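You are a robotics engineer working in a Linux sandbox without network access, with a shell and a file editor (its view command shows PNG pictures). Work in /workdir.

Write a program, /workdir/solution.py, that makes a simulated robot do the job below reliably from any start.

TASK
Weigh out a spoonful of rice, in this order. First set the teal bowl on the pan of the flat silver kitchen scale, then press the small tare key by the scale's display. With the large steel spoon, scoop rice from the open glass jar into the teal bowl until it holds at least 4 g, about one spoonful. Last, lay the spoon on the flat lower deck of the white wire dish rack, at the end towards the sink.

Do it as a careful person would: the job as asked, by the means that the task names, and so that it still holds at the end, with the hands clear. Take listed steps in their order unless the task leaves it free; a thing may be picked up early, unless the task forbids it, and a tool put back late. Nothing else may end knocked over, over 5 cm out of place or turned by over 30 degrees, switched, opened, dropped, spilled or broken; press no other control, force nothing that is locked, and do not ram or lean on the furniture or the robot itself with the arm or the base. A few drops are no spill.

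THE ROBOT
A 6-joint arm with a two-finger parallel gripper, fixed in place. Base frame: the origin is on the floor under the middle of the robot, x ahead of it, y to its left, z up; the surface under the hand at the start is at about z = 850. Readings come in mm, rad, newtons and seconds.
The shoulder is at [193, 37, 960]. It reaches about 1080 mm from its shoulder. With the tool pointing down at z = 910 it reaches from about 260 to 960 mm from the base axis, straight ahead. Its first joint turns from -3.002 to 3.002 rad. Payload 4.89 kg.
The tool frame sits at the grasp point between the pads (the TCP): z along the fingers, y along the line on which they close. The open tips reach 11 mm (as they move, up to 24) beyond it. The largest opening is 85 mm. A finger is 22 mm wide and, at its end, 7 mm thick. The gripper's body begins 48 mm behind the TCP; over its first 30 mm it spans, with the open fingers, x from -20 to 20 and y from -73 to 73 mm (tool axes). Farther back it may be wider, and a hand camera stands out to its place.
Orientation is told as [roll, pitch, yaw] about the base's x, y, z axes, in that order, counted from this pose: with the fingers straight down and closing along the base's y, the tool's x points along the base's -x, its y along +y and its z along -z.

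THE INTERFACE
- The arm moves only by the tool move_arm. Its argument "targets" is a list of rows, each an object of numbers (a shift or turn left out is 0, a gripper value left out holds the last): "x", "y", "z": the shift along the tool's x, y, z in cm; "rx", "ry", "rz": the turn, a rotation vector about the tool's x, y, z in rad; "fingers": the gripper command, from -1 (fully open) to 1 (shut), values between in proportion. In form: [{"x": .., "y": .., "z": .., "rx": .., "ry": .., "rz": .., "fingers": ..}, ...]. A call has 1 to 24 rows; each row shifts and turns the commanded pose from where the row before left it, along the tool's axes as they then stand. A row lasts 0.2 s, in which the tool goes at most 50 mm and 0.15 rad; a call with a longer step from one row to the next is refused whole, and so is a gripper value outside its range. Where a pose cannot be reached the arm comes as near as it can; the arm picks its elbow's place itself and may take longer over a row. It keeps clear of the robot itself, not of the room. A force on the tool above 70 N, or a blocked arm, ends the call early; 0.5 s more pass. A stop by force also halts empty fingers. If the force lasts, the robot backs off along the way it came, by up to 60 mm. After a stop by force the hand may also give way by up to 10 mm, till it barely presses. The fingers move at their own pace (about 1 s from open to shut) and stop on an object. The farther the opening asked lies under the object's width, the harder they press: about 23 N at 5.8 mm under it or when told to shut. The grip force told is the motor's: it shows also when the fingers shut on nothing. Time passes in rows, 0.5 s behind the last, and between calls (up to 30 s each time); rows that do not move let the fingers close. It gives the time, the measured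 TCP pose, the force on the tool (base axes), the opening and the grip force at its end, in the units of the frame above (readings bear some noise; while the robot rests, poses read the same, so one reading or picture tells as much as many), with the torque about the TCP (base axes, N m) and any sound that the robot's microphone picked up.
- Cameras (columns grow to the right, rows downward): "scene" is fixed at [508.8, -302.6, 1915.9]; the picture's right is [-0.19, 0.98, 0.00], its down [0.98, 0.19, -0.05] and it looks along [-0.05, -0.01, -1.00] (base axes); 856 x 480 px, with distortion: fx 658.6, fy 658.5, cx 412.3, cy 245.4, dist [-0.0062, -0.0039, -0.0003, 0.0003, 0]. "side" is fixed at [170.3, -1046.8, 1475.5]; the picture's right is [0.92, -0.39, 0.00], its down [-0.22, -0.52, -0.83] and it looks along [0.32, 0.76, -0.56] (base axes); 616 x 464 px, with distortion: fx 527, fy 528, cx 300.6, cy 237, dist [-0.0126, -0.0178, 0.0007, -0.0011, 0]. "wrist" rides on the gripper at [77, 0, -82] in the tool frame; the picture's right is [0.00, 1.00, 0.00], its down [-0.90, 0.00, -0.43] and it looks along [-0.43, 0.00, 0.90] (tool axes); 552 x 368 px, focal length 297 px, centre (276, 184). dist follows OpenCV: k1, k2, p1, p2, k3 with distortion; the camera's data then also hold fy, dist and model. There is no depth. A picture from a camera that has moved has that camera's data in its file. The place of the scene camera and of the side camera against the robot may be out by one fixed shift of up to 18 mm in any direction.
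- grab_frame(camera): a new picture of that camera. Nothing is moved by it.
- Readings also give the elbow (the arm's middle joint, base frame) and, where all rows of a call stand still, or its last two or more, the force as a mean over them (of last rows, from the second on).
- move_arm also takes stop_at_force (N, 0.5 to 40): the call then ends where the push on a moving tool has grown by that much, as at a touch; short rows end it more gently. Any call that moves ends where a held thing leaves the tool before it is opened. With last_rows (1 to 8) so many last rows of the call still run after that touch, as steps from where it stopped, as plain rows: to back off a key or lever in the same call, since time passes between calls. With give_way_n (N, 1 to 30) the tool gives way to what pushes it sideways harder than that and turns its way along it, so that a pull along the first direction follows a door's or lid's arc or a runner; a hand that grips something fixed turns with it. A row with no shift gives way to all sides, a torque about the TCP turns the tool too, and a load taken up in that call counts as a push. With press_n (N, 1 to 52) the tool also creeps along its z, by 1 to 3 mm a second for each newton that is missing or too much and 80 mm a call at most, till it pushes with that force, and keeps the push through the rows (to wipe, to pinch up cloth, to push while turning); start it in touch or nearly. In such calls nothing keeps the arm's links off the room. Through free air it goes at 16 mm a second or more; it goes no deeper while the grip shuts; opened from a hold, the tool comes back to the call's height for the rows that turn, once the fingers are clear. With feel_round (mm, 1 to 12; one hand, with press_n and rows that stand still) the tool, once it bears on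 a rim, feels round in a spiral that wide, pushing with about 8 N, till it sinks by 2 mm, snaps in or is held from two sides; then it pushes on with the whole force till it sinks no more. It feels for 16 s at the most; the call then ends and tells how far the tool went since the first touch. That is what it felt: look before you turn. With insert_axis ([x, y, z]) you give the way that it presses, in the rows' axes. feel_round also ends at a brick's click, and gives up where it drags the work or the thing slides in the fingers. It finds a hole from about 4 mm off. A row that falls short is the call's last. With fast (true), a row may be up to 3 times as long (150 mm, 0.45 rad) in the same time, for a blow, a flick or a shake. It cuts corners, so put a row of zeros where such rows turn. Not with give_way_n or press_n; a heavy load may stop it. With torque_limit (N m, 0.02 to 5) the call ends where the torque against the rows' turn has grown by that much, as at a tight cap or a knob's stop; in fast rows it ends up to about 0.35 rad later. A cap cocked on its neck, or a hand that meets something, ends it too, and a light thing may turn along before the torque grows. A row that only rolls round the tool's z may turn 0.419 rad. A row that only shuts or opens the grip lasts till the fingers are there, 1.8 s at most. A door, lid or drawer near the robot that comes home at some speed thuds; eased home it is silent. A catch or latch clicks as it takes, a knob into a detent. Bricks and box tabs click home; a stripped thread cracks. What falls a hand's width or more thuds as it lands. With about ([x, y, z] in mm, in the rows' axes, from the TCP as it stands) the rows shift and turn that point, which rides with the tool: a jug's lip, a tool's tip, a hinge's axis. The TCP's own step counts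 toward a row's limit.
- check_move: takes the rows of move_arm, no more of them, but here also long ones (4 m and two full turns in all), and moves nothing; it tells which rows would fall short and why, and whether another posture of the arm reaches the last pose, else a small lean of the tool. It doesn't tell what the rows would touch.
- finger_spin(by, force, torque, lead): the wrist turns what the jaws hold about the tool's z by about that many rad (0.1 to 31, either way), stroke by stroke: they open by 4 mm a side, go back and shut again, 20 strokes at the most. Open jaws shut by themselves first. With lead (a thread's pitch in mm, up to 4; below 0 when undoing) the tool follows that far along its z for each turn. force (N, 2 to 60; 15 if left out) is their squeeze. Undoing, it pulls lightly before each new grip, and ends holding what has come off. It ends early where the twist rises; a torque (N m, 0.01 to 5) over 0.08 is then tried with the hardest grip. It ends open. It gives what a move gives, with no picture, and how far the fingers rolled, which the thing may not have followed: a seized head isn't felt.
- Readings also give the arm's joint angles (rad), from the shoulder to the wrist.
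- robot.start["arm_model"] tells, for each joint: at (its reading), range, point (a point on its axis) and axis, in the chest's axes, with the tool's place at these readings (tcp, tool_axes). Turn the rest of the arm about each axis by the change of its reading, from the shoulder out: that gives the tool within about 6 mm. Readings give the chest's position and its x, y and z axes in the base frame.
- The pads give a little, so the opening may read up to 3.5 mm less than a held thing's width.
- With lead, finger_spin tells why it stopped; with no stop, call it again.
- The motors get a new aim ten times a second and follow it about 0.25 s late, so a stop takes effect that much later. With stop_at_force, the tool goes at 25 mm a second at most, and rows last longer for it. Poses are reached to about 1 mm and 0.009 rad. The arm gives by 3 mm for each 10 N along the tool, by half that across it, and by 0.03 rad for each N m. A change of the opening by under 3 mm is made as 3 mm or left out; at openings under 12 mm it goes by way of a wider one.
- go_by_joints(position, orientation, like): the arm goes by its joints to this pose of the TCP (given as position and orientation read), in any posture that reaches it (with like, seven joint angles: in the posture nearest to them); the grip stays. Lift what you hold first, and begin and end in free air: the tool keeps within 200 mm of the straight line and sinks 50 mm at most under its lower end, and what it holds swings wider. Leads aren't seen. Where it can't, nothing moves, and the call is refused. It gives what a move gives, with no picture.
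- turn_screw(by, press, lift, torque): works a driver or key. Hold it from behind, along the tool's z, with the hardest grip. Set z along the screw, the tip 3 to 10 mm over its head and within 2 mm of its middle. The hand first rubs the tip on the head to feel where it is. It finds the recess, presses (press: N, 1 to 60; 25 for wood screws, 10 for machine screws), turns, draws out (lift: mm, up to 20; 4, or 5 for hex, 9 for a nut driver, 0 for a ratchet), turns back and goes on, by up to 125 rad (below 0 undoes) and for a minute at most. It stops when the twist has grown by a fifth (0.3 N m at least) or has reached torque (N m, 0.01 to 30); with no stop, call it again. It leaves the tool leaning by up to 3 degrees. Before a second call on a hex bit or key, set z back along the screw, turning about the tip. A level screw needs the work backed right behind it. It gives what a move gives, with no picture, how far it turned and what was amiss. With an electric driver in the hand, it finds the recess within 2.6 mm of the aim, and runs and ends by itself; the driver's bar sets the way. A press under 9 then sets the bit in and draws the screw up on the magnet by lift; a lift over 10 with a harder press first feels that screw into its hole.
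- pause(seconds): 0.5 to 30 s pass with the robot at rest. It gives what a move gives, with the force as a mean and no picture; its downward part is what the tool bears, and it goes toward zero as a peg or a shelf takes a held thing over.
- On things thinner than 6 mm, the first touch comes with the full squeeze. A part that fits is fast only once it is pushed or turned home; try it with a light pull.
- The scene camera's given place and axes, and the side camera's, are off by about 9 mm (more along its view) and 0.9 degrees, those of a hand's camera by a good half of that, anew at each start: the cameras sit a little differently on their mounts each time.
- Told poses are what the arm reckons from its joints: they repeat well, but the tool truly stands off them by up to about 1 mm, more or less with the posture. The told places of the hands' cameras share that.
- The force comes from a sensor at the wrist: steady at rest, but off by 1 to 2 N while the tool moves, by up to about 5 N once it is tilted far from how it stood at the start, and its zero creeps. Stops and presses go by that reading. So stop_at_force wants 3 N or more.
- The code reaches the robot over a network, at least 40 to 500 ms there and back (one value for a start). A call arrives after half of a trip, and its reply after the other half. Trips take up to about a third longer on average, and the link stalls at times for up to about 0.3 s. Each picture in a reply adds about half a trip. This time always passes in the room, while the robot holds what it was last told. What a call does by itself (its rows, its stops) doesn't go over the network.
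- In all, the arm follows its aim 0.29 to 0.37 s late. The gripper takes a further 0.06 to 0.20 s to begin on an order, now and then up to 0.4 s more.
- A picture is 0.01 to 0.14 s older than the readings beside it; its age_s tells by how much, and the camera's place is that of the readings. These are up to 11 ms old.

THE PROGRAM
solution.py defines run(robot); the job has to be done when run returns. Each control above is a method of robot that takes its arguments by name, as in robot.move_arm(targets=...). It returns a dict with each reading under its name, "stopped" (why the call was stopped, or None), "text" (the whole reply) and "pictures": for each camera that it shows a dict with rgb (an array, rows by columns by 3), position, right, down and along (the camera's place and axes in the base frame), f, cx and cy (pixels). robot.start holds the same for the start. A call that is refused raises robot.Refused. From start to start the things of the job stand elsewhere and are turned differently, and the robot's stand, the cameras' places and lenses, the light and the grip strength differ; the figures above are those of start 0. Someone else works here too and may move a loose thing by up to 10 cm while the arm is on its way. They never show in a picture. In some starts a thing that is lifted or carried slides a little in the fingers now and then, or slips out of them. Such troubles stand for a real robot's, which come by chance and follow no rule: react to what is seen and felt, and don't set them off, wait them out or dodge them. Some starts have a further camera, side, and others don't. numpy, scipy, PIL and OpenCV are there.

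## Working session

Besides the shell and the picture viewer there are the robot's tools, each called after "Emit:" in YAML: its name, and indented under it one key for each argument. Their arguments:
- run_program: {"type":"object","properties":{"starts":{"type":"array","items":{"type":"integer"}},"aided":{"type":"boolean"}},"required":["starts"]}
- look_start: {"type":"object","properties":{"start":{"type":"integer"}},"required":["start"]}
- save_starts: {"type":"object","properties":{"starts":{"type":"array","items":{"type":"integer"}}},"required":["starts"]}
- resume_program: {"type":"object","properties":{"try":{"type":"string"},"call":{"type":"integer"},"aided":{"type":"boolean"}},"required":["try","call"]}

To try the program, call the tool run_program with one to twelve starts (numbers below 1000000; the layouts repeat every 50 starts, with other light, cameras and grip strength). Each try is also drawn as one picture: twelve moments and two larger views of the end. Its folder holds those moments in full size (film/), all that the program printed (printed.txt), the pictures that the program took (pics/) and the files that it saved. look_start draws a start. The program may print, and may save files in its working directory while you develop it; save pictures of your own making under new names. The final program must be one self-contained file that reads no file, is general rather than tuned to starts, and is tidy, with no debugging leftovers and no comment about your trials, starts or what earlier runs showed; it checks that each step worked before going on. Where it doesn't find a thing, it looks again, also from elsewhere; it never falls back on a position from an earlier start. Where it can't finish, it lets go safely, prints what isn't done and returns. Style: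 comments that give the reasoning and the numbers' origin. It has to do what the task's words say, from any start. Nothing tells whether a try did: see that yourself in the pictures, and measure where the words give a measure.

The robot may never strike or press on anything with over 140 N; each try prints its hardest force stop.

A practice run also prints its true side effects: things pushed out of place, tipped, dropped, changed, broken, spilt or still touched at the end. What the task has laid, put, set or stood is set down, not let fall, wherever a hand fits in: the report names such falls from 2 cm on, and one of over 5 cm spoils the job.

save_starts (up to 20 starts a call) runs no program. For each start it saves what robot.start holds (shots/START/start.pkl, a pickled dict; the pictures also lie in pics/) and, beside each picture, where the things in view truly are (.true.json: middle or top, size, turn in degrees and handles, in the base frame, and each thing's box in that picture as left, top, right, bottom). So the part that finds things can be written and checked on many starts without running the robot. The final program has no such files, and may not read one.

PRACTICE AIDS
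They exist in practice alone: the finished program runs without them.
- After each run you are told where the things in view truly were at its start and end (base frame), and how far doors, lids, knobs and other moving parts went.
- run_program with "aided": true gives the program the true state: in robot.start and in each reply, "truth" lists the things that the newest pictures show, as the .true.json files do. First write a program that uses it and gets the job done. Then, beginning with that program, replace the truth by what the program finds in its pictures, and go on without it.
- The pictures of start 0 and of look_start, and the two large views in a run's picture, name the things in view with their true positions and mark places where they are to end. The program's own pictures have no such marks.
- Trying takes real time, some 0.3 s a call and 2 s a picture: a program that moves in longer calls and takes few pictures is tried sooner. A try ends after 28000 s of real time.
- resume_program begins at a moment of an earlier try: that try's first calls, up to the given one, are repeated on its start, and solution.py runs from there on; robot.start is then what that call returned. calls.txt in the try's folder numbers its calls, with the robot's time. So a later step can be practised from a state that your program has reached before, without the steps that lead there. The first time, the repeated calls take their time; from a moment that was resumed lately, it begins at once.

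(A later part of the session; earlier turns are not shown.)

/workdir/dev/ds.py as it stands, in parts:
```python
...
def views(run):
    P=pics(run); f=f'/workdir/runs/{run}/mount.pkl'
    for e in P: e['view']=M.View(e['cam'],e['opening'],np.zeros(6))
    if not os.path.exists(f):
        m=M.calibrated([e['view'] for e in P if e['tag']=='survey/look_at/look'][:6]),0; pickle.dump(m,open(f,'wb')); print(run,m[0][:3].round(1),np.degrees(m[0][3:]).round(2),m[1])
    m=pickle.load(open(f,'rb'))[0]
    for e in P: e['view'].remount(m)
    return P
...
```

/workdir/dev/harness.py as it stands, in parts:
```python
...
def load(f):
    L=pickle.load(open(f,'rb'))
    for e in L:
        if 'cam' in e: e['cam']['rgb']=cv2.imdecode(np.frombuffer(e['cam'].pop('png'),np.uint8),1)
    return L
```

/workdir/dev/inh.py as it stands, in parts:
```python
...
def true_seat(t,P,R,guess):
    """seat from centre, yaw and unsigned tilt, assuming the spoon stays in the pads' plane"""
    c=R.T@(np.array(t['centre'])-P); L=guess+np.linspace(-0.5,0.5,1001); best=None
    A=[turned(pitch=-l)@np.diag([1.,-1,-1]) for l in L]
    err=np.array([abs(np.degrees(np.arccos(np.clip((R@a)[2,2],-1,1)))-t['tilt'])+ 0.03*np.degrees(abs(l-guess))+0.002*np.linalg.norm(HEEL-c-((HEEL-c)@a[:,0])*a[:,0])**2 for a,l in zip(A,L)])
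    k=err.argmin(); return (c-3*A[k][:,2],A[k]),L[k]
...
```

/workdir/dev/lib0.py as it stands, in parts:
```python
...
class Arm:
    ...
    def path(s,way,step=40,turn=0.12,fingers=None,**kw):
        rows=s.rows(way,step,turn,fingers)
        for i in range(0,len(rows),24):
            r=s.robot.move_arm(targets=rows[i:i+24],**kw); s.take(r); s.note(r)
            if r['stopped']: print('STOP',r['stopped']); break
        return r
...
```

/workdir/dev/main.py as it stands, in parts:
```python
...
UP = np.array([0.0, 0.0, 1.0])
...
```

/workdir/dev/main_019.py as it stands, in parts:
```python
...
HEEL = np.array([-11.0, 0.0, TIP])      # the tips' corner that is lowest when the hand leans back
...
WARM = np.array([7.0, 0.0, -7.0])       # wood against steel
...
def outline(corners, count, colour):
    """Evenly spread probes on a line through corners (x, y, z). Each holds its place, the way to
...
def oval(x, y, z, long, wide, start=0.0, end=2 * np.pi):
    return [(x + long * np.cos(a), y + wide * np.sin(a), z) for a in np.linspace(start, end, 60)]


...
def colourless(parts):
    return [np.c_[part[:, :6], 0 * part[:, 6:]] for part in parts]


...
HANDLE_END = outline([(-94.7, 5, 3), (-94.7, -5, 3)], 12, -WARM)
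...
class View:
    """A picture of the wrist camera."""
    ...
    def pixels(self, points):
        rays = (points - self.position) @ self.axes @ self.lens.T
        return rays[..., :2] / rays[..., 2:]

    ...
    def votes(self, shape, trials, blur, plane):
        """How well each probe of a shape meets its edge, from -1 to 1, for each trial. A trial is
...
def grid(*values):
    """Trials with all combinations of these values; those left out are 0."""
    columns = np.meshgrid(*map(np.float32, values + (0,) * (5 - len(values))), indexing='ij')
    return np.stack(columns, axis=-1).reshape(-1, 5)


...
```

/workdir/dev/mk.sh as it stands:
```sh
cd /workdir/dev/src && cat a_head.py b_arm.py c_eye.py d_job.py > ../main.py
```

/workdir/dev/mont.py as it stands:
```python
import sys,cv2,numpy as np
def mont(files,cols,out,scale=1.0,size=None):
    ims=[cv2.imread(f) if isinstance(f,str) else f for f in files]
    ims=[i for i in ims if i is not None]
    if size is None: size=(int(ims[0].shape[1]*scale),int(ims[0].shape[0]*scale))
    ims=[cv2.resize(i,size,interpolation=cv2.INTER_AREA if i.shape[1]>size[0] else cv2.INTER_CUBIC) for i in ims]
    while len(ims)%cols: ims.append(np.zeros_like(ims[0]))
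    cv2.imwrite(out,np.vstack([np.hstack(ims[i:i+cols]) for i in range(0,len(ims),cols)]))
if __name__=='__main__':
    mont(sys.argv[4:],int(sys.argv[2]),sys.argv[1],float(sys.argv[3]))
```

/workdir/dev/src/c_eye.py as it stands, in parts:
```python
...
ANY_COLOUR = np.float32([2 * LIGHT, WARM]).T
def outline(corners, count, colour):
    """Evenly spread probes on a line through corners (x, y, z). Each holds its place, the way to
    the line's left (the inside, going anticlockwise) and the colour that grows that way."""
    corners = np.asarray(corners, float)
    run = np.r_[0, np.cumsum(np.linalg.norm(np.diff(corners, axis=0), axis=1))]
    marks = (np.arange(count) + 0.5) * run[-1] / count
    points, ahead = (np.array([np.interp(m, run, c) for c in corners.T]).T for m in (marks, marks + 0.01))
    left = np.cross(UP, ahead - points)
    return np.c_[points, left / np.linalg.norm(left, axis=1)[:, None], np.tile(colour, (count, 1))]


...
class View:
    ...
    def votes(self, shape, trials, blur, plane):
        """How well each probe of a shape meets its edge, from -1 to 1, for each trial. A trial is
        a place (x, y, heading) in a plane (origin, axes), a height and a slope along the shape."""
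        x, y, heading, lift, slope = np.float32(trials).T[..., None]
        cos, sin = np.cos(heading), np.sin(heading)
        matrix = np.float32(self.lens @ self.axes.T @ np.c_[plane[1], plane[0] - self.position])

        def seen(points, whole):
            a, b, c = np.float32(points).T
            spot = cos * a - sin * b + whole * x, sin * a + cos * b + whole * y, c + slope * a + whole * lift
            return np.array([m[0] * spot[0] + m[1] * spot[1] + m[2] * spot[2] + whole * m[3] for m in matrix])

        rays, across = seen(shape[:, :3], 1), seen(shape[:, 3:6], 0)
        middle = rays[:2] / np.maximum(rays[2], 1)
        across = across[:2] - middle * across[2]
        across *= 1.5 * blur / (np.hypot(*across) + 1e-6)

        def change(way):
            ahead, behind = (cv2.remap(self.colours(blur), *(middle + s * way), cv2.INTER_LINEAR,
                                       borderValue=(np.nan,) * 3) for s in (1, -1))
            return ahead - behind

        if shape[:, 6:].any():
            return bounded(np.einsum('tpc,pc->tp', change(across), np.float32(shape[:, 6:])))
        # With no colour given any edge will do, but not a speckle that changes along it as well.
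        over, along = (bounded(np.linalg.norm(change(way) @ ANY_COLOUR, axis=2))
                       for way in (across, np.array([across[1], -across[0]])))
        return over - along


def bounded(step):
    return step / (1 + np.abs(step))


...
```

View /workdir/dev/m1.png

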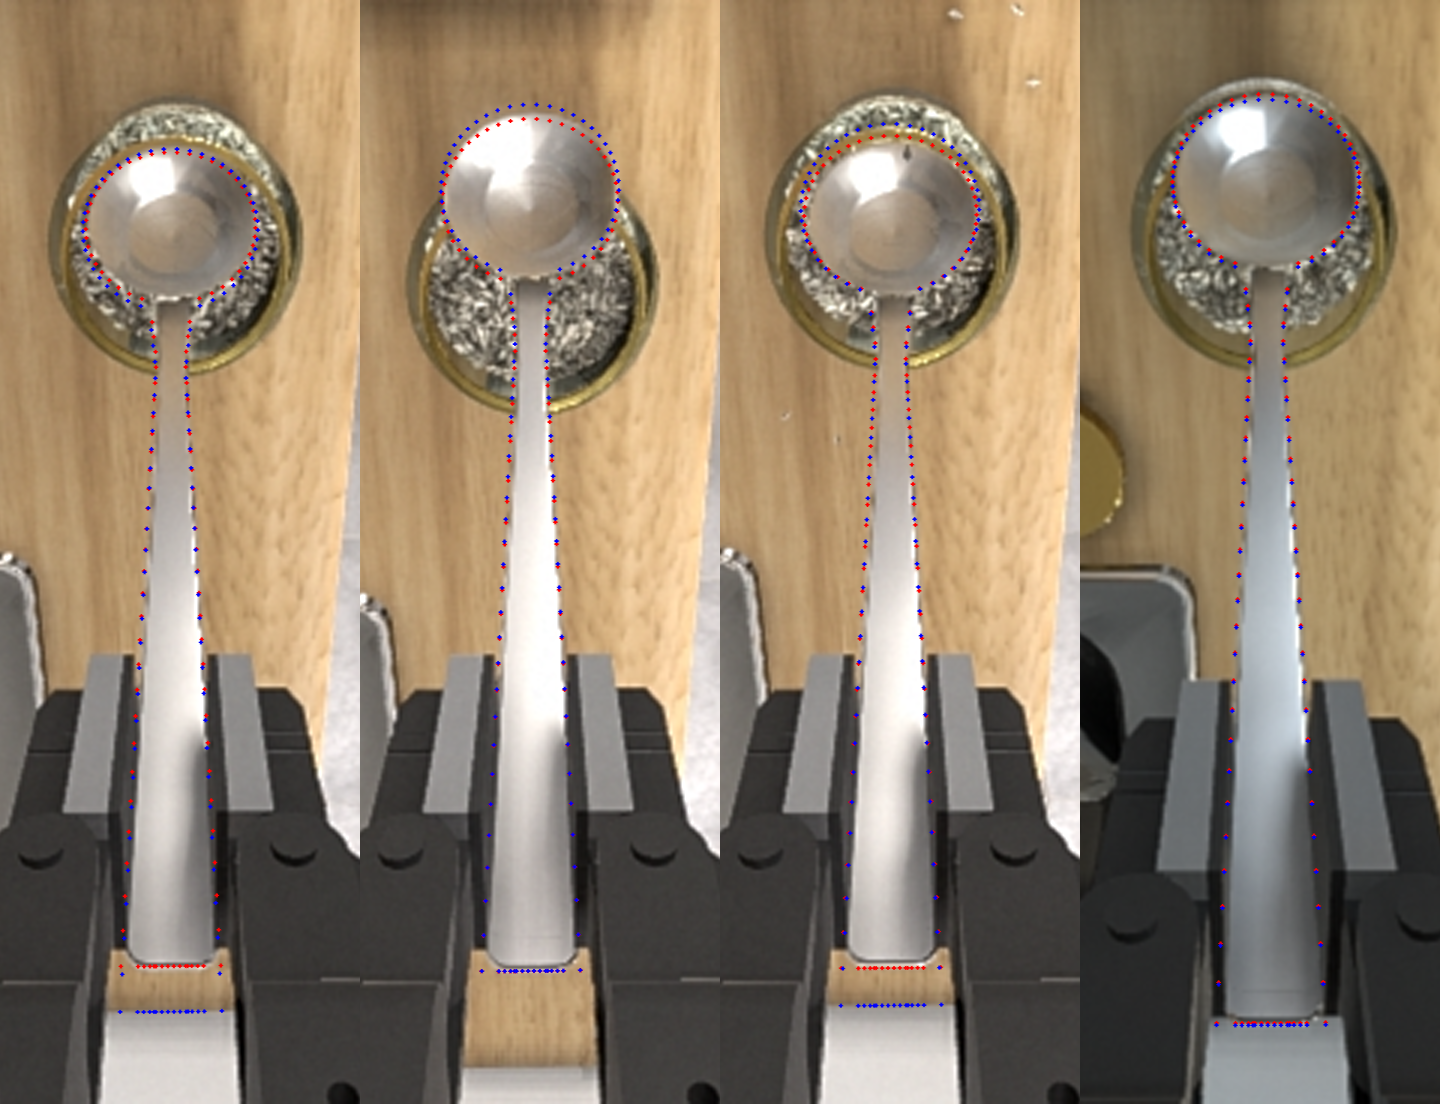

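```bash
cd /workdir/dev && cat exp_scoop.py | head -70; for r in 004 005 006 007 008 009 010; do echo == $r; tail -n 14 ../runs/${r}_start0/printed.txt | cut -c1-170; done; cat evh.py
```

```text
import sys,os
sys.path.insert(0,'/workdir/dev')
from sc import *
def run(robot):
    a=Arm(robot); T=a.truth
    out=[(36,946),(28,958),(27,970),(27,980),(27,992),(27,1007)]
    for pts in ([(5,1005,70),(5,935,70),(14,920,62),(30,912),(38,918),(38,932)],
                [(5,1005,70),(5,935,70),(14,920,62),(30,912),(38,918),(38,932)],
                [(0,1005,75),(-8,930,78),(-2,912,76),(15,908),(30,912),(38,920),(38,932)],
                [(0,1005,75),(-8,930,78),(-2,912,76),(15,908),(30,912),(38,920),(38,932)]):
        scoop(a,pts+out); pour(a)
== 004
time_s=9.4 position=[567.3, -150.6, 902.7] orientation=[0.295, -0.005, -0.681] wrist_force=[0.6, 0.0, 0.2] moment=[-0.02, 0.08, 0.03] opening=42.4 gripper_force=0.0 joint
time_s=10.8 position=[567.4, -150.7, 902.8] orientation=[0.295, -0.003, -0.682] wrist_force=[0.9, -0.2, 0.0] moment=[-0.03, 0.05, -0.03] opening=6.4 gripper_force=22.4 jo
('bowl', {'centre': [607.0, -101.0, 880.0], 'yaw': -49.0, 'tilt': 0, 'foot_top_z': [850.0, 909.0]})
time_s=12.6 position=[568.1, -151.5, 943.5] orientation=[0.297, 0.001, -0.681] wrist_force=[0.8, 0.1, -2.6] moment=[-0.19, 0.21, -0.01] opening=6.4 gripper_force=22.5 joi
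('bowl', {'centre': [607.0, -102.0, 920.0], 'yaw': -48.0, 'tilt': 0, 'foot_top_z': [891.0, 950.0]})
('bowl', {'centre': [319.0, -571.0, 1056.0], 'yaw': -48.0, 'tilt': 0, 'foot_top_z': [1026.0, 1086.0]})
time_s=20.0 position=[277.6, -621.5, 935.8] orientation=[0.297, -0.003, -0.679] wrist_force=[0.4, -0.1, -2.0] moment=[-0.2, 0.19, -0.01] opening=6.4 gripper_force=22.3 jo
STOP stopped in row 11: the force on the tool changed by as much as was asked; the commanded pose now lies on the row's line, as far along as the tool got
time_s=22.7 position=[277.8, -621.3, 920.8] orientation=[0.297, -0.003, -0.679] wrist_force=[1.0, 0.2, -2.1] moment=[-0.19, 0.26, 0.0] opening=6.4 gripper_force=22.7 join
('bowl', {'centre': [317.0, -572.0, 898.0], 'yaw': -48.0, 'tilt': 0, 'foot_top_z': [868.0, 927.0]})
STOP stopped in row 16: the force on the tool changed by as much as was asked; the commanded pose now lies on the row's line, as far along as the tool got
time_s=34.5 position=[201.9, -549.2, 893.0] orientation=[-0.003, -0.002, -0.677] wrist_force=[0.0, -0.4, 1.8] moment=[0.02, -0.01, 0.01] opening=0.0 gripper_force=13.3 he
('bowl', {'centre': [317.0, -572.0, 898.0], 'yaw': -48.0, 'tilt': 0, 'foot_top_z': [868.0, 927.0]}) ('kitchen scale pan', {'top': [317.0, -572.0, 868.0], 'yaw': -129.0})
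('spoon', {'centre': [417.0, -266.0, 853.0], 'yaw': 67.0, 'tilt': 0, 'foot_top_z': [850.0, 856.0]})
== 005
time_s=146.6 position=[381.3, -347.4, 873.7] orientation=[0.0, 0.9, -1.97] wrist_force=[3.3, 0.6, 0.0] moment=[-0.03, 0.2, 0.23] opening=12.0 gripper_force=22.9 joint ang
time_s=148.0 position=[381.0, -346.6, 913.5] orientation=[0.0, 0.895, -1.97] wrist_force=[3.1, 0.3, -1.6] moment=[-0.02, 0.26, 0.23] opening=12.0 gripper_force=23.0 joint
('spoon', {'centre': [416.0, -264.0, 893.0], 'yaw': 67.0, 'tilt': 0, 'foot_top_z': [889.0, 896.0]})
('spoon', {'centre': [415.0, -266.0, 883.0], 'yaw': 67.0, 'tilt': 14, 'foot_top_z': [856.0, 909.0]})
44 [2.0, 0.2, -0.5] [-0.13, 0.26, 0.09]
42 [1.7, 0.4, -1.1] [-0.09, 0.18, 0.1]
40 [2.3, 0.8, -0.8] [-0.16, 0.27, 0.11]
38 [2.6, 0.7, 0.2] [-0.08, 0.29, 0.18]
36 [2.1, 0.5, 0.0] [-0.04, 0.23, 0.15]
33 [2.1, 0.3, 0.0] [-0.04, 0.23, 0.11]
30 [2.0, 0.3, -0.4] [-0.1, 0.24, 0.12]
25 [2.0, 0.5, -0.1] [-0.03, 0.24, 0.13]
('spoon', {'centre': [415.0, -265.0, 900.0], 'yaw': 67.0, 'tilt': 9, 'foot_top_z': [882.0, 919.0]})
('spoon', {'centre': [416.0, -264.0, 853.0], 'yaw': 67.0, 'tilt': 0, 'foot_top_z': [850.0, 856.0]})
== 006
20 925 60 [0.3, 0.3, -0.4] [-0.07, 0.02, -0.02] None
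    ('spoon', {'centre': [484.0, -410.0, 1007.0], 'yaw': -136.0, 'tilt': 59, 'foot_top_z': [924.0, 1090.0]}) ('rice jar', {'centre': [464.0, -430.0, 924.0], 'yaw': 34.0, 
34 935 47 [-0.7, 0.3, -0.1] [-0.06, -0.1, -0.01] None
    ('spoon', {'centre': [487.0, -408.0, 1004.0], 'yaw': -136.0, 'tilt': 46, 'foot_top_z': [933.0, 1074.0]}) ('rice jar', {'centre': [464.0, -430.0, 924.0], 'yaw': 34.0, 
34 950 38 [-0.9, -0.3, -1.0] [0.06, -0.16, 0.0] None
    ('spoon', {'centre': [493.0, -403.0, 1009.0], 'yaw': -136.0, 'tilt': 36, 'foot_top_z': [951.0, 1067.0]}) ('rice jar', {'centre': [464.0, -430.0, 924.0], 'yaw': 34.0, 
32 965 29 [-0.7, -0.5, -1.4] [0.1, -0.15, 0.01] None
    ('spoon', {'centre': [500.0, -394.0, 1012.0], 'yaw': -136.0, 'tilt': 27, 'foot_top_z': [967.0, 1057.0]}) ('rice jar', {'centre': [464.0, -430.0, 924.0], 'yaw': 34.0, 
30 980 18 [1.6, 2.0, 5.8] [0.04, -0.05, -0.04] None
    ('spoon', {'centre': [510.0, -386.0, 1009.0], 'yaw': -136.0, 'tilt': 22, 'foot_top_z': [971.0, 1047.0]}) ('rice jar', {'centre': [468.0, -426.0, 926.0], 'yaw': 33.0, 
29 995 5 [3.3, 2.0, 5.7] [-0.2, 0.16, 0.03] None
    ('spoon', {'centre': [519.0, -377.0, 1006.0], 'yaw': -136.0, 'tilt': 17, 'foot_top_z': [975.0, 1037.0]}) ('rice jar', {'centre': [473.0, -421.0, 928.0], 'yaw': 32.0, 
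29 1020 0 [0.0, -0.8, -3.3] [-0.06, 0.19, -0.08] None
    ('spoon', {'centre': [516.0, -379.0, 1019.0], 'yaw': -136.0, 'tilt': 11, 'foot_top_z': [998.0, 1041.0]}) ('rice jar', {'centre': [463.0, -431.0, 924.0], 'yaw': 32.0, 
== 007
STOP stopped in row 8: the force on the tool changed by as much as was asked; the commanded pose now lies on the row's line, as far along as the tool got
time_s=147.8 position=[386.7, -332.6, 873.9] orientation=[0.009, 0.893, -1.964] wrist_force=[3.1, 0.7, -0.6] moment=[-0.06, 0.26, 0.23] opening=12.0 gripper_force=23.2 jo
tip [87.41428272375856, 0.23658505958613088, 146.70740472310086]
{'name': 'spoon', 'centre': [417.0, -264.0, 913.0], 'size': [189.0, 39.0, 6.0], 'yaw': 67.0, 'tilt': 1, 'foot_top_z': [909.0, 917.0]} time_s=149.6 position=[387.8, -333.1
time_s=161.4 position=[498.8, -395.8, 1178.3] orientation=[0.0, -0.231, 0.775] wrist_force=[-0.8, -1.0, 0.0] moment=[0.1, -0.1, -0.01] opening=12.0 gripper_force=22.3 joi
[ 465. -428.    0.] [-0.71672593 -0.69735496  0.        ]
== 008
38 988 60 hand tip 38.0,988.3,59.9 | spoon x -12.0 z 1069.0 tilt 65 [982.0, 1156.0] | jar 0.0 0 [850.0, 998.0] F -0.6 -0.5
22 988 60 hand tip 22.3,988.3,59.9 | spoon x -28.3 z 1069.0 tilt 65 [982.0, 1156.0] | jar 0.0 0 [850.0, 998.0] F 0.2 0.7
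near rim
22 970 50 hand tip 23.0,970.4,49.7 | spoon x -41.7 z 1041.0 tilt 55 [962.0, 1120.0] | jar 0.0 0 [850.0, 998.0] F -0.1 -0.3
6 970 50 hand tip 6.0,970.5,49.8 | spoon x -57.3 z 1041.0 tilt 55 [962.0, 1120.0] | jar 0.0 0 [850.0, 998.0] F 0.5 0.1
2 970 50 hand tip 1.4,969.5,50.2 | spoon x -60.1 z 1042.0 tilt 53 [964.0, 1119.0] | jar 0.0 0 [850.0, 998.0] F 1.1 0.0
0 970 50 hand tip 0.0,969.7,50.2 | spoon x -60.8 z 1042.0 tilt 52 [965.0, 1119.0] | jar 0.0 0 [850.0, 998.0] F 1.3 -0.1
-2 970 50 hand tip -2.7,969.7,50.2 | spoon x -62.9 z 1043.0 tilt 51 [967.0, 1119.0] | jar 0.0 0 [850.0, 998.0] F 0.8 -0.3
-4 970 50 hand tip -3.5,970.5,49.7 | spoon x -64.4 z 1043.0 tilt 51 [968.0, 1119.0] | jar 0.0 0 [850.0, 998.0] F 0.8 -0.3
-6 970 50 hand tip -5.0,970.1,49.8 | spoon x -65.1 z 1043.0 tilt 50 [969.0, 1118.0] | jar 0.0 0 [850.0, 998.0] F 1.8 0.0
-8 970 50 hand tip -8.7,969.6,50.2 | spoon x -66.5 z 1045.0 tilt 49 [971.0, 1118.0] | jar 0.0 0 [850.0, 998.0] F 1.6 0.5
-10 970 50 hand tip -10.7,969.4,50.2 | spoon x -67.9 z 1045.0 tilt 48 [973.0, 1117.0] | jar 0.0 0 [850.0, 998.0] F 0.9 0.3
-12 970 50 hand tip -11.5,970.4,50.0 | spoon x -69.3 z 1046.0 tilt 48 [974.0, 1118.0] | jar 0.0 0 [850.0, 998.0] F 0.6 -0.3
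-14 970 50 hand tip -13.3,971.0,49.4 | spoon x -70.7 z 1046.0 tilt 47 [975.0, 1117.0] | jar 0.0 0 [850.0, 998.0] F 0.6 0.0
== 009
8 925 70 hand tip 8.2,925.3,69.7 | spoon x -28.3 z 1013.0 tilt 69 [923.0, 1103.0] | jar 0.0 0 [850.0, 998.0] F -0.1 0.5
18 905 66 hand tip 18.4,905.3,66.0 | spoon x -23.3 z 990.0 tilt 66 [903.0, 1078.0] | jar 0.0 0 [850.0, 998.0] F -0.4 1.8
30 893 64 hand tip 28.8,892.1,63.9 | spoon x -17.0 z 976.0 tilt 64 [889.0, 1062.0] | jar 0.0 0 [850.0, 998.0] F -2.0 2.6
37 900 59 hand tip 37.5,900.8,58.8 | spoon x -18.4 z 978.0 tilt 63 [893.0, 1063.0] | jar -0.7 0 [850.0, 999.0] F 1.1 1.2
38 915 54 hand tip 38.7,914.9,54.1 | spoon x -25.5 z 986.0 tilt 60 [903.0, 1069.0] | jar -2.1 2 [850.0, 1001.0] F 1.6 0.1
38 925 51 hand tip 38.1,924.9,50.9 | spoon x -29.7 z 993.0 tilt 56 [912.0, 1073.0] | jar -3.5 2 [849.0, 1001.0] F 0.9 0.1
38 935 47 hand tip 37.9,935.1,47.2 | spoon x -33.9 z 998.0 tilt 53 [921.0, 1075.0] | jar -3.5 3 [849.0, 1002.0] F 1.6 0.4
37 948 41 hand tip 37.4,948.5,41.0 | spoon x -37.5 z 1007.0 tilt 42 [942.0, 1073.0] | jar 0.0 0 [850.0, 998.0] F 1.6 -0.2
31 960 37 hand tip 30.0,959.0,37.6 | spoon x -46.7 z 1014.0 tilt 37 [954.0, 1073.0] | jar 0.0 0 [850.0, 998.0] F 1.0 0.3
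29 970 31 hand tip 29.1,970.4,30.9 | spoon x -54.5 z 1016.0 tilt 31 [965.0, 1067.0] | jar 0.0 0 [850.0, 998.0] F 0.4 -0.4
29 980 23 hand tip 29.8,980.5,22.7 | spoon x -59.4 z 1014.0 tilt 22 [976.0, 1053.0] | jar 0.0 0 [850.0, 998.0] F 1.0 -1.3
29 992 12 hand tip 28.1,991.9,12.0 | spoon x -65.1 z 1009.0 tilt 11 [987.0, 1030.0] | jar 0.0 0 [850.0, 998.0] F 1.1 -2.0
29 1005 -1 hand tip 29.0,1005.4,-1.3 | spoon x -65.8 z 1001.0 tilt 2 [994.0, 1008.0] | jar 0.0 0 [850.0, 998.0] F 0.1 -3.2
[{'name': 'bowl', 'centre': [317.0, -572.0, 898.0], 'size': [136.0, 133.0, 59.0], 'yaw': -48.0, 'tilt': 0, 'foot_top_z': [868.0, 927.0]}]
== 010
0 1005 75 hand tip 1.5,1004.8,74.9 | spoon x -26.2 z 1096.0 tilt 75 [1003.0, 1188.0] | jar -0.7 0 [850.0, 998.0] F -0.5 0.3
-8 930 78 hand tip -7.3,930.6,77.7 | spoon x -31.1 z 1023.0 tilt 78 [929.0, 1116.0] | jar -0.7 0 [850.0, 998.0] F -0.4 0.3
-2 912 76 hand tip -2.0,912.5,76.2 | spoon x -28.3 z 1004.0 tilt 77 [911.0, 1097.0] | jar -0.7 0 [850.0, 998.0] F -0.8 0.5
15 908 67 hand tip 15.9,907.6,67.1 | spoon x -26.2 z 993.0 tilt 70 [904.0, 1083.0] | jar -0.7 0 [850.0, 998.0] F 0.1 1.6
30 912 59 hand tip 28.9,911.9,59.2 | spoon x -28.3 z 989.0 tilt 66 [901.0, 1077.0] | jar -2.1 2 [850.0, 1001.0] F 0.2 2.1
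38 920 53 hand tip 37.9,920.5,52.5 | spoon x -32.5 z 988.0 tilt 64 [901.0, 1074.0] | jar -5.0 4 [849.0, 1003.0] F 0.3 1.5
38 932 48 hand tip 38.1,931.5,48.3 | spoon x -39.6 z 992.0 tilt 62 [907.0, 1077.0] | jar -7.8 6 [848.0, 1006.0] F 1.2 0.2
36 946 43 hand tip 36.5,946.3,42.6 | spoon x -48.1 z 998.0 tilt 57 [917.0, 1079.0] | jar -9.9 7 [847.0, 1008.0] F 0.2 -0.3
28 958 40 hand tip 26.6,957.7,40.3 | spoon x -58.7 z 1007.0 tilt 54 [928.0, 1085.0] | jar -12.7 9 [847.0, 1010.0] F 1.8 0.1
27 970 32 hand tip 28.1,969.2,32.1 | spoon x -62.2 z 1007.0 tilt 44 [939.0, 1075.0] | jar -12.7 9 [847.0, 1010.0] F 1.4 -0.2
27 980 24 hand tip 25.0,978.7,24.1 | spoon x -62.2 z 1016.0 tilt 23 [976.0, 1056.0] | jar -0.7 0 [850.0, 998.0] F 0.1 -1.1
27 992 12 hand tip 28.0,993.3,11.8 | spoon x -65.8 z 1011.0 tilt 11 [991.0, 1032.0] | jar -0.7 0 [850.0, 998.0] F 0.8 -1.6
27 1007 -3 hand tip 27.1,1007.2,-3.1 | spoon x -67.2 z 1001.0 tilt 4 [991.0, 1010.0] | jar -0.7 0 [850.0, 998.0] F 0.4 -2.8
retip [ 98.1   0.2 137.9] 0.845
import ds,sys,time,numpy as np,pickle,cv2,main
from main import *
from mont import mont
from inh import true_seat
def drawseat(v,seat,k=1):
    return ds.draw(v,SPOON,np.zeros(5),(v.tool[0]+v.tool[1]@seat[0],v.tool[1]@seat[1]),im=cv2.resize(v.rgb[:,:,::-1],None,fx=k,fy=k,interpolation=cv2.INTER_CUBIC),k=k)
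if __name__=='__main__':
  ims=[]; E=[]
  for r in sys.argv[1:]:
    out=[]
    for e in ds.views(r):
        v=e['view']; t=e['truth'].get('spoon')
        if not(9<e['opening']<14) or 'bowl/carry' in e['tag'] or 'spoon' not in e['fresh']: continue
        P,R=v.tool; c=R.T@(t['centre']-P)
        if 'take_spoon' in e['tag']:
            x=R.T@towards(np.radians(t['yaw'])); lean=np.arctan2(x[2],x[0]); axes=turned(pitch=-lean)@np.diag([1.,-1,-1]); grip=(lean,(HEEL-c)@axes[:,0]); tl=lean
        (o,A),tl=true_seat(t,P,R,tl)
        grip,sc=find_in_hand(v,grip); seat=seat_of(grip)
        d=A.T@(seat[0]+seat[1]@LIP-o-A@LIP); E.append(np.r_[d,grip[0]])
        out.append(f"{e['n']}:s{sc:.2f} a{np.degrees(grip[0]):.0f} d{d[0]:.1f},{d[2]:.1f}")
        if np.abs(d[[0,2]]).max()>3:
            im=drawseat(v,seat)[:,150:400].copy(); cv2.putText(im,f"{r[-1]}:{e['n']}",(5,20),0,0.7,(0,255,255),2); ims.append(im)
    print(r,' | '.join(out))
  E=np.array(E); E=E[E[:,3]>0.8]; print('mean',E.mean(0).round(2),'sd',E.std(0).round(2))
  if ims: mont(ims[:21],7,'m1.png',1.1)
```

```bash
cd /workdir/dev && cat > /tmp/j.py <<'E'
import sys; sys.path.insert(0,'/workdir/dev')
import ds,numpy as np,cv2,pickle
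from main_019 import *
from inh import true_seat
D=[]
for r in ['017_start4','017_start5','017_start6','017_start7','017_start8','017_start9','014_start2','014_start3','013_start0','013_start1','019_start4','019_start8']:
    for e in ds.views(r):
        v=e['view']; t=e['truth'].get('spoon')
        if not(9<e['opening']<14) or 'set_bowl' in e['tag'] or 'bowl/carry' in e['tag'] or 'spoon' not in e['fresh']: continue
        P,R=v.tool
        if 'take_spoon' in e['tag'] or r.startswith('019') and e['n'] in(58,188): tl=0.97
        (o,A),tl=true_seat(t,P,R,tl if 'tl' in dir() else 0.97); h=A.T@(HEEL-o)
        if 0.85<tl<1.3 and abs(h[2])<2 and -72<h[0]<-60: v.blurred={}; D.append((r,e['n'],e['tag'],v,o,A,tl,h[0]))
pickle.dump(D,open('/workdir/dev/inhand.pkl','wb')); print(len(D))
# rectified mean of the edge strength and of the picture, in the plane z=5
xs=np.arange(25,102,0.25); ys=np.arange(-25,25,0.25); acc=0; ims=[]
for r,n,tag,v,o,A,tl,al in D:
    p=np.stack(np.meshgrid(xs,ys,[5.0],indexing='ij'),-1)[::-1,:,0]; u=np.float32(v.pixels(v.tool[0]+(p@A.T+o)@v.tool[1].T))
    ims.append(cv2.remap(v.rgb[:,:,::-1],u,None,cv2.INTER_CUBIC))
from mont import mont
mont(ims[::max(1,len(ims)//36)][:36],9,'/workdir/dev/m1.png',0.9)
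E
python3 /tmp/j.py
```

```text
117
```

View /workdir/dev/m1.png

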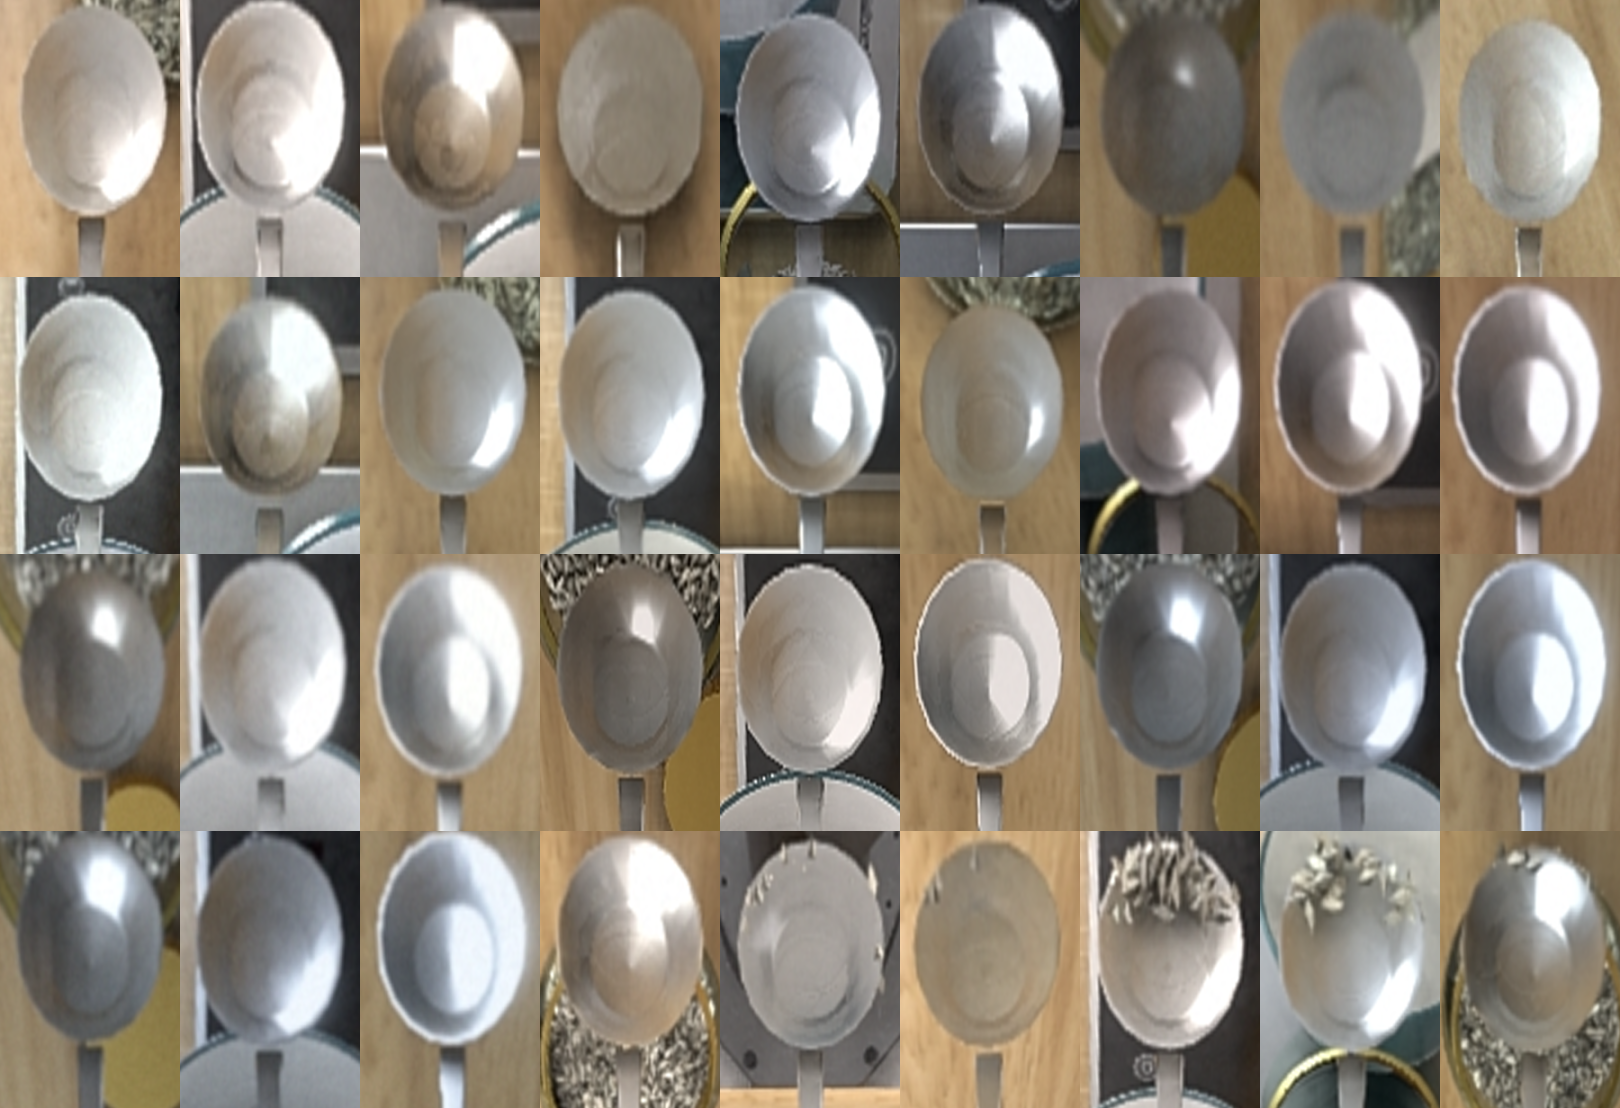

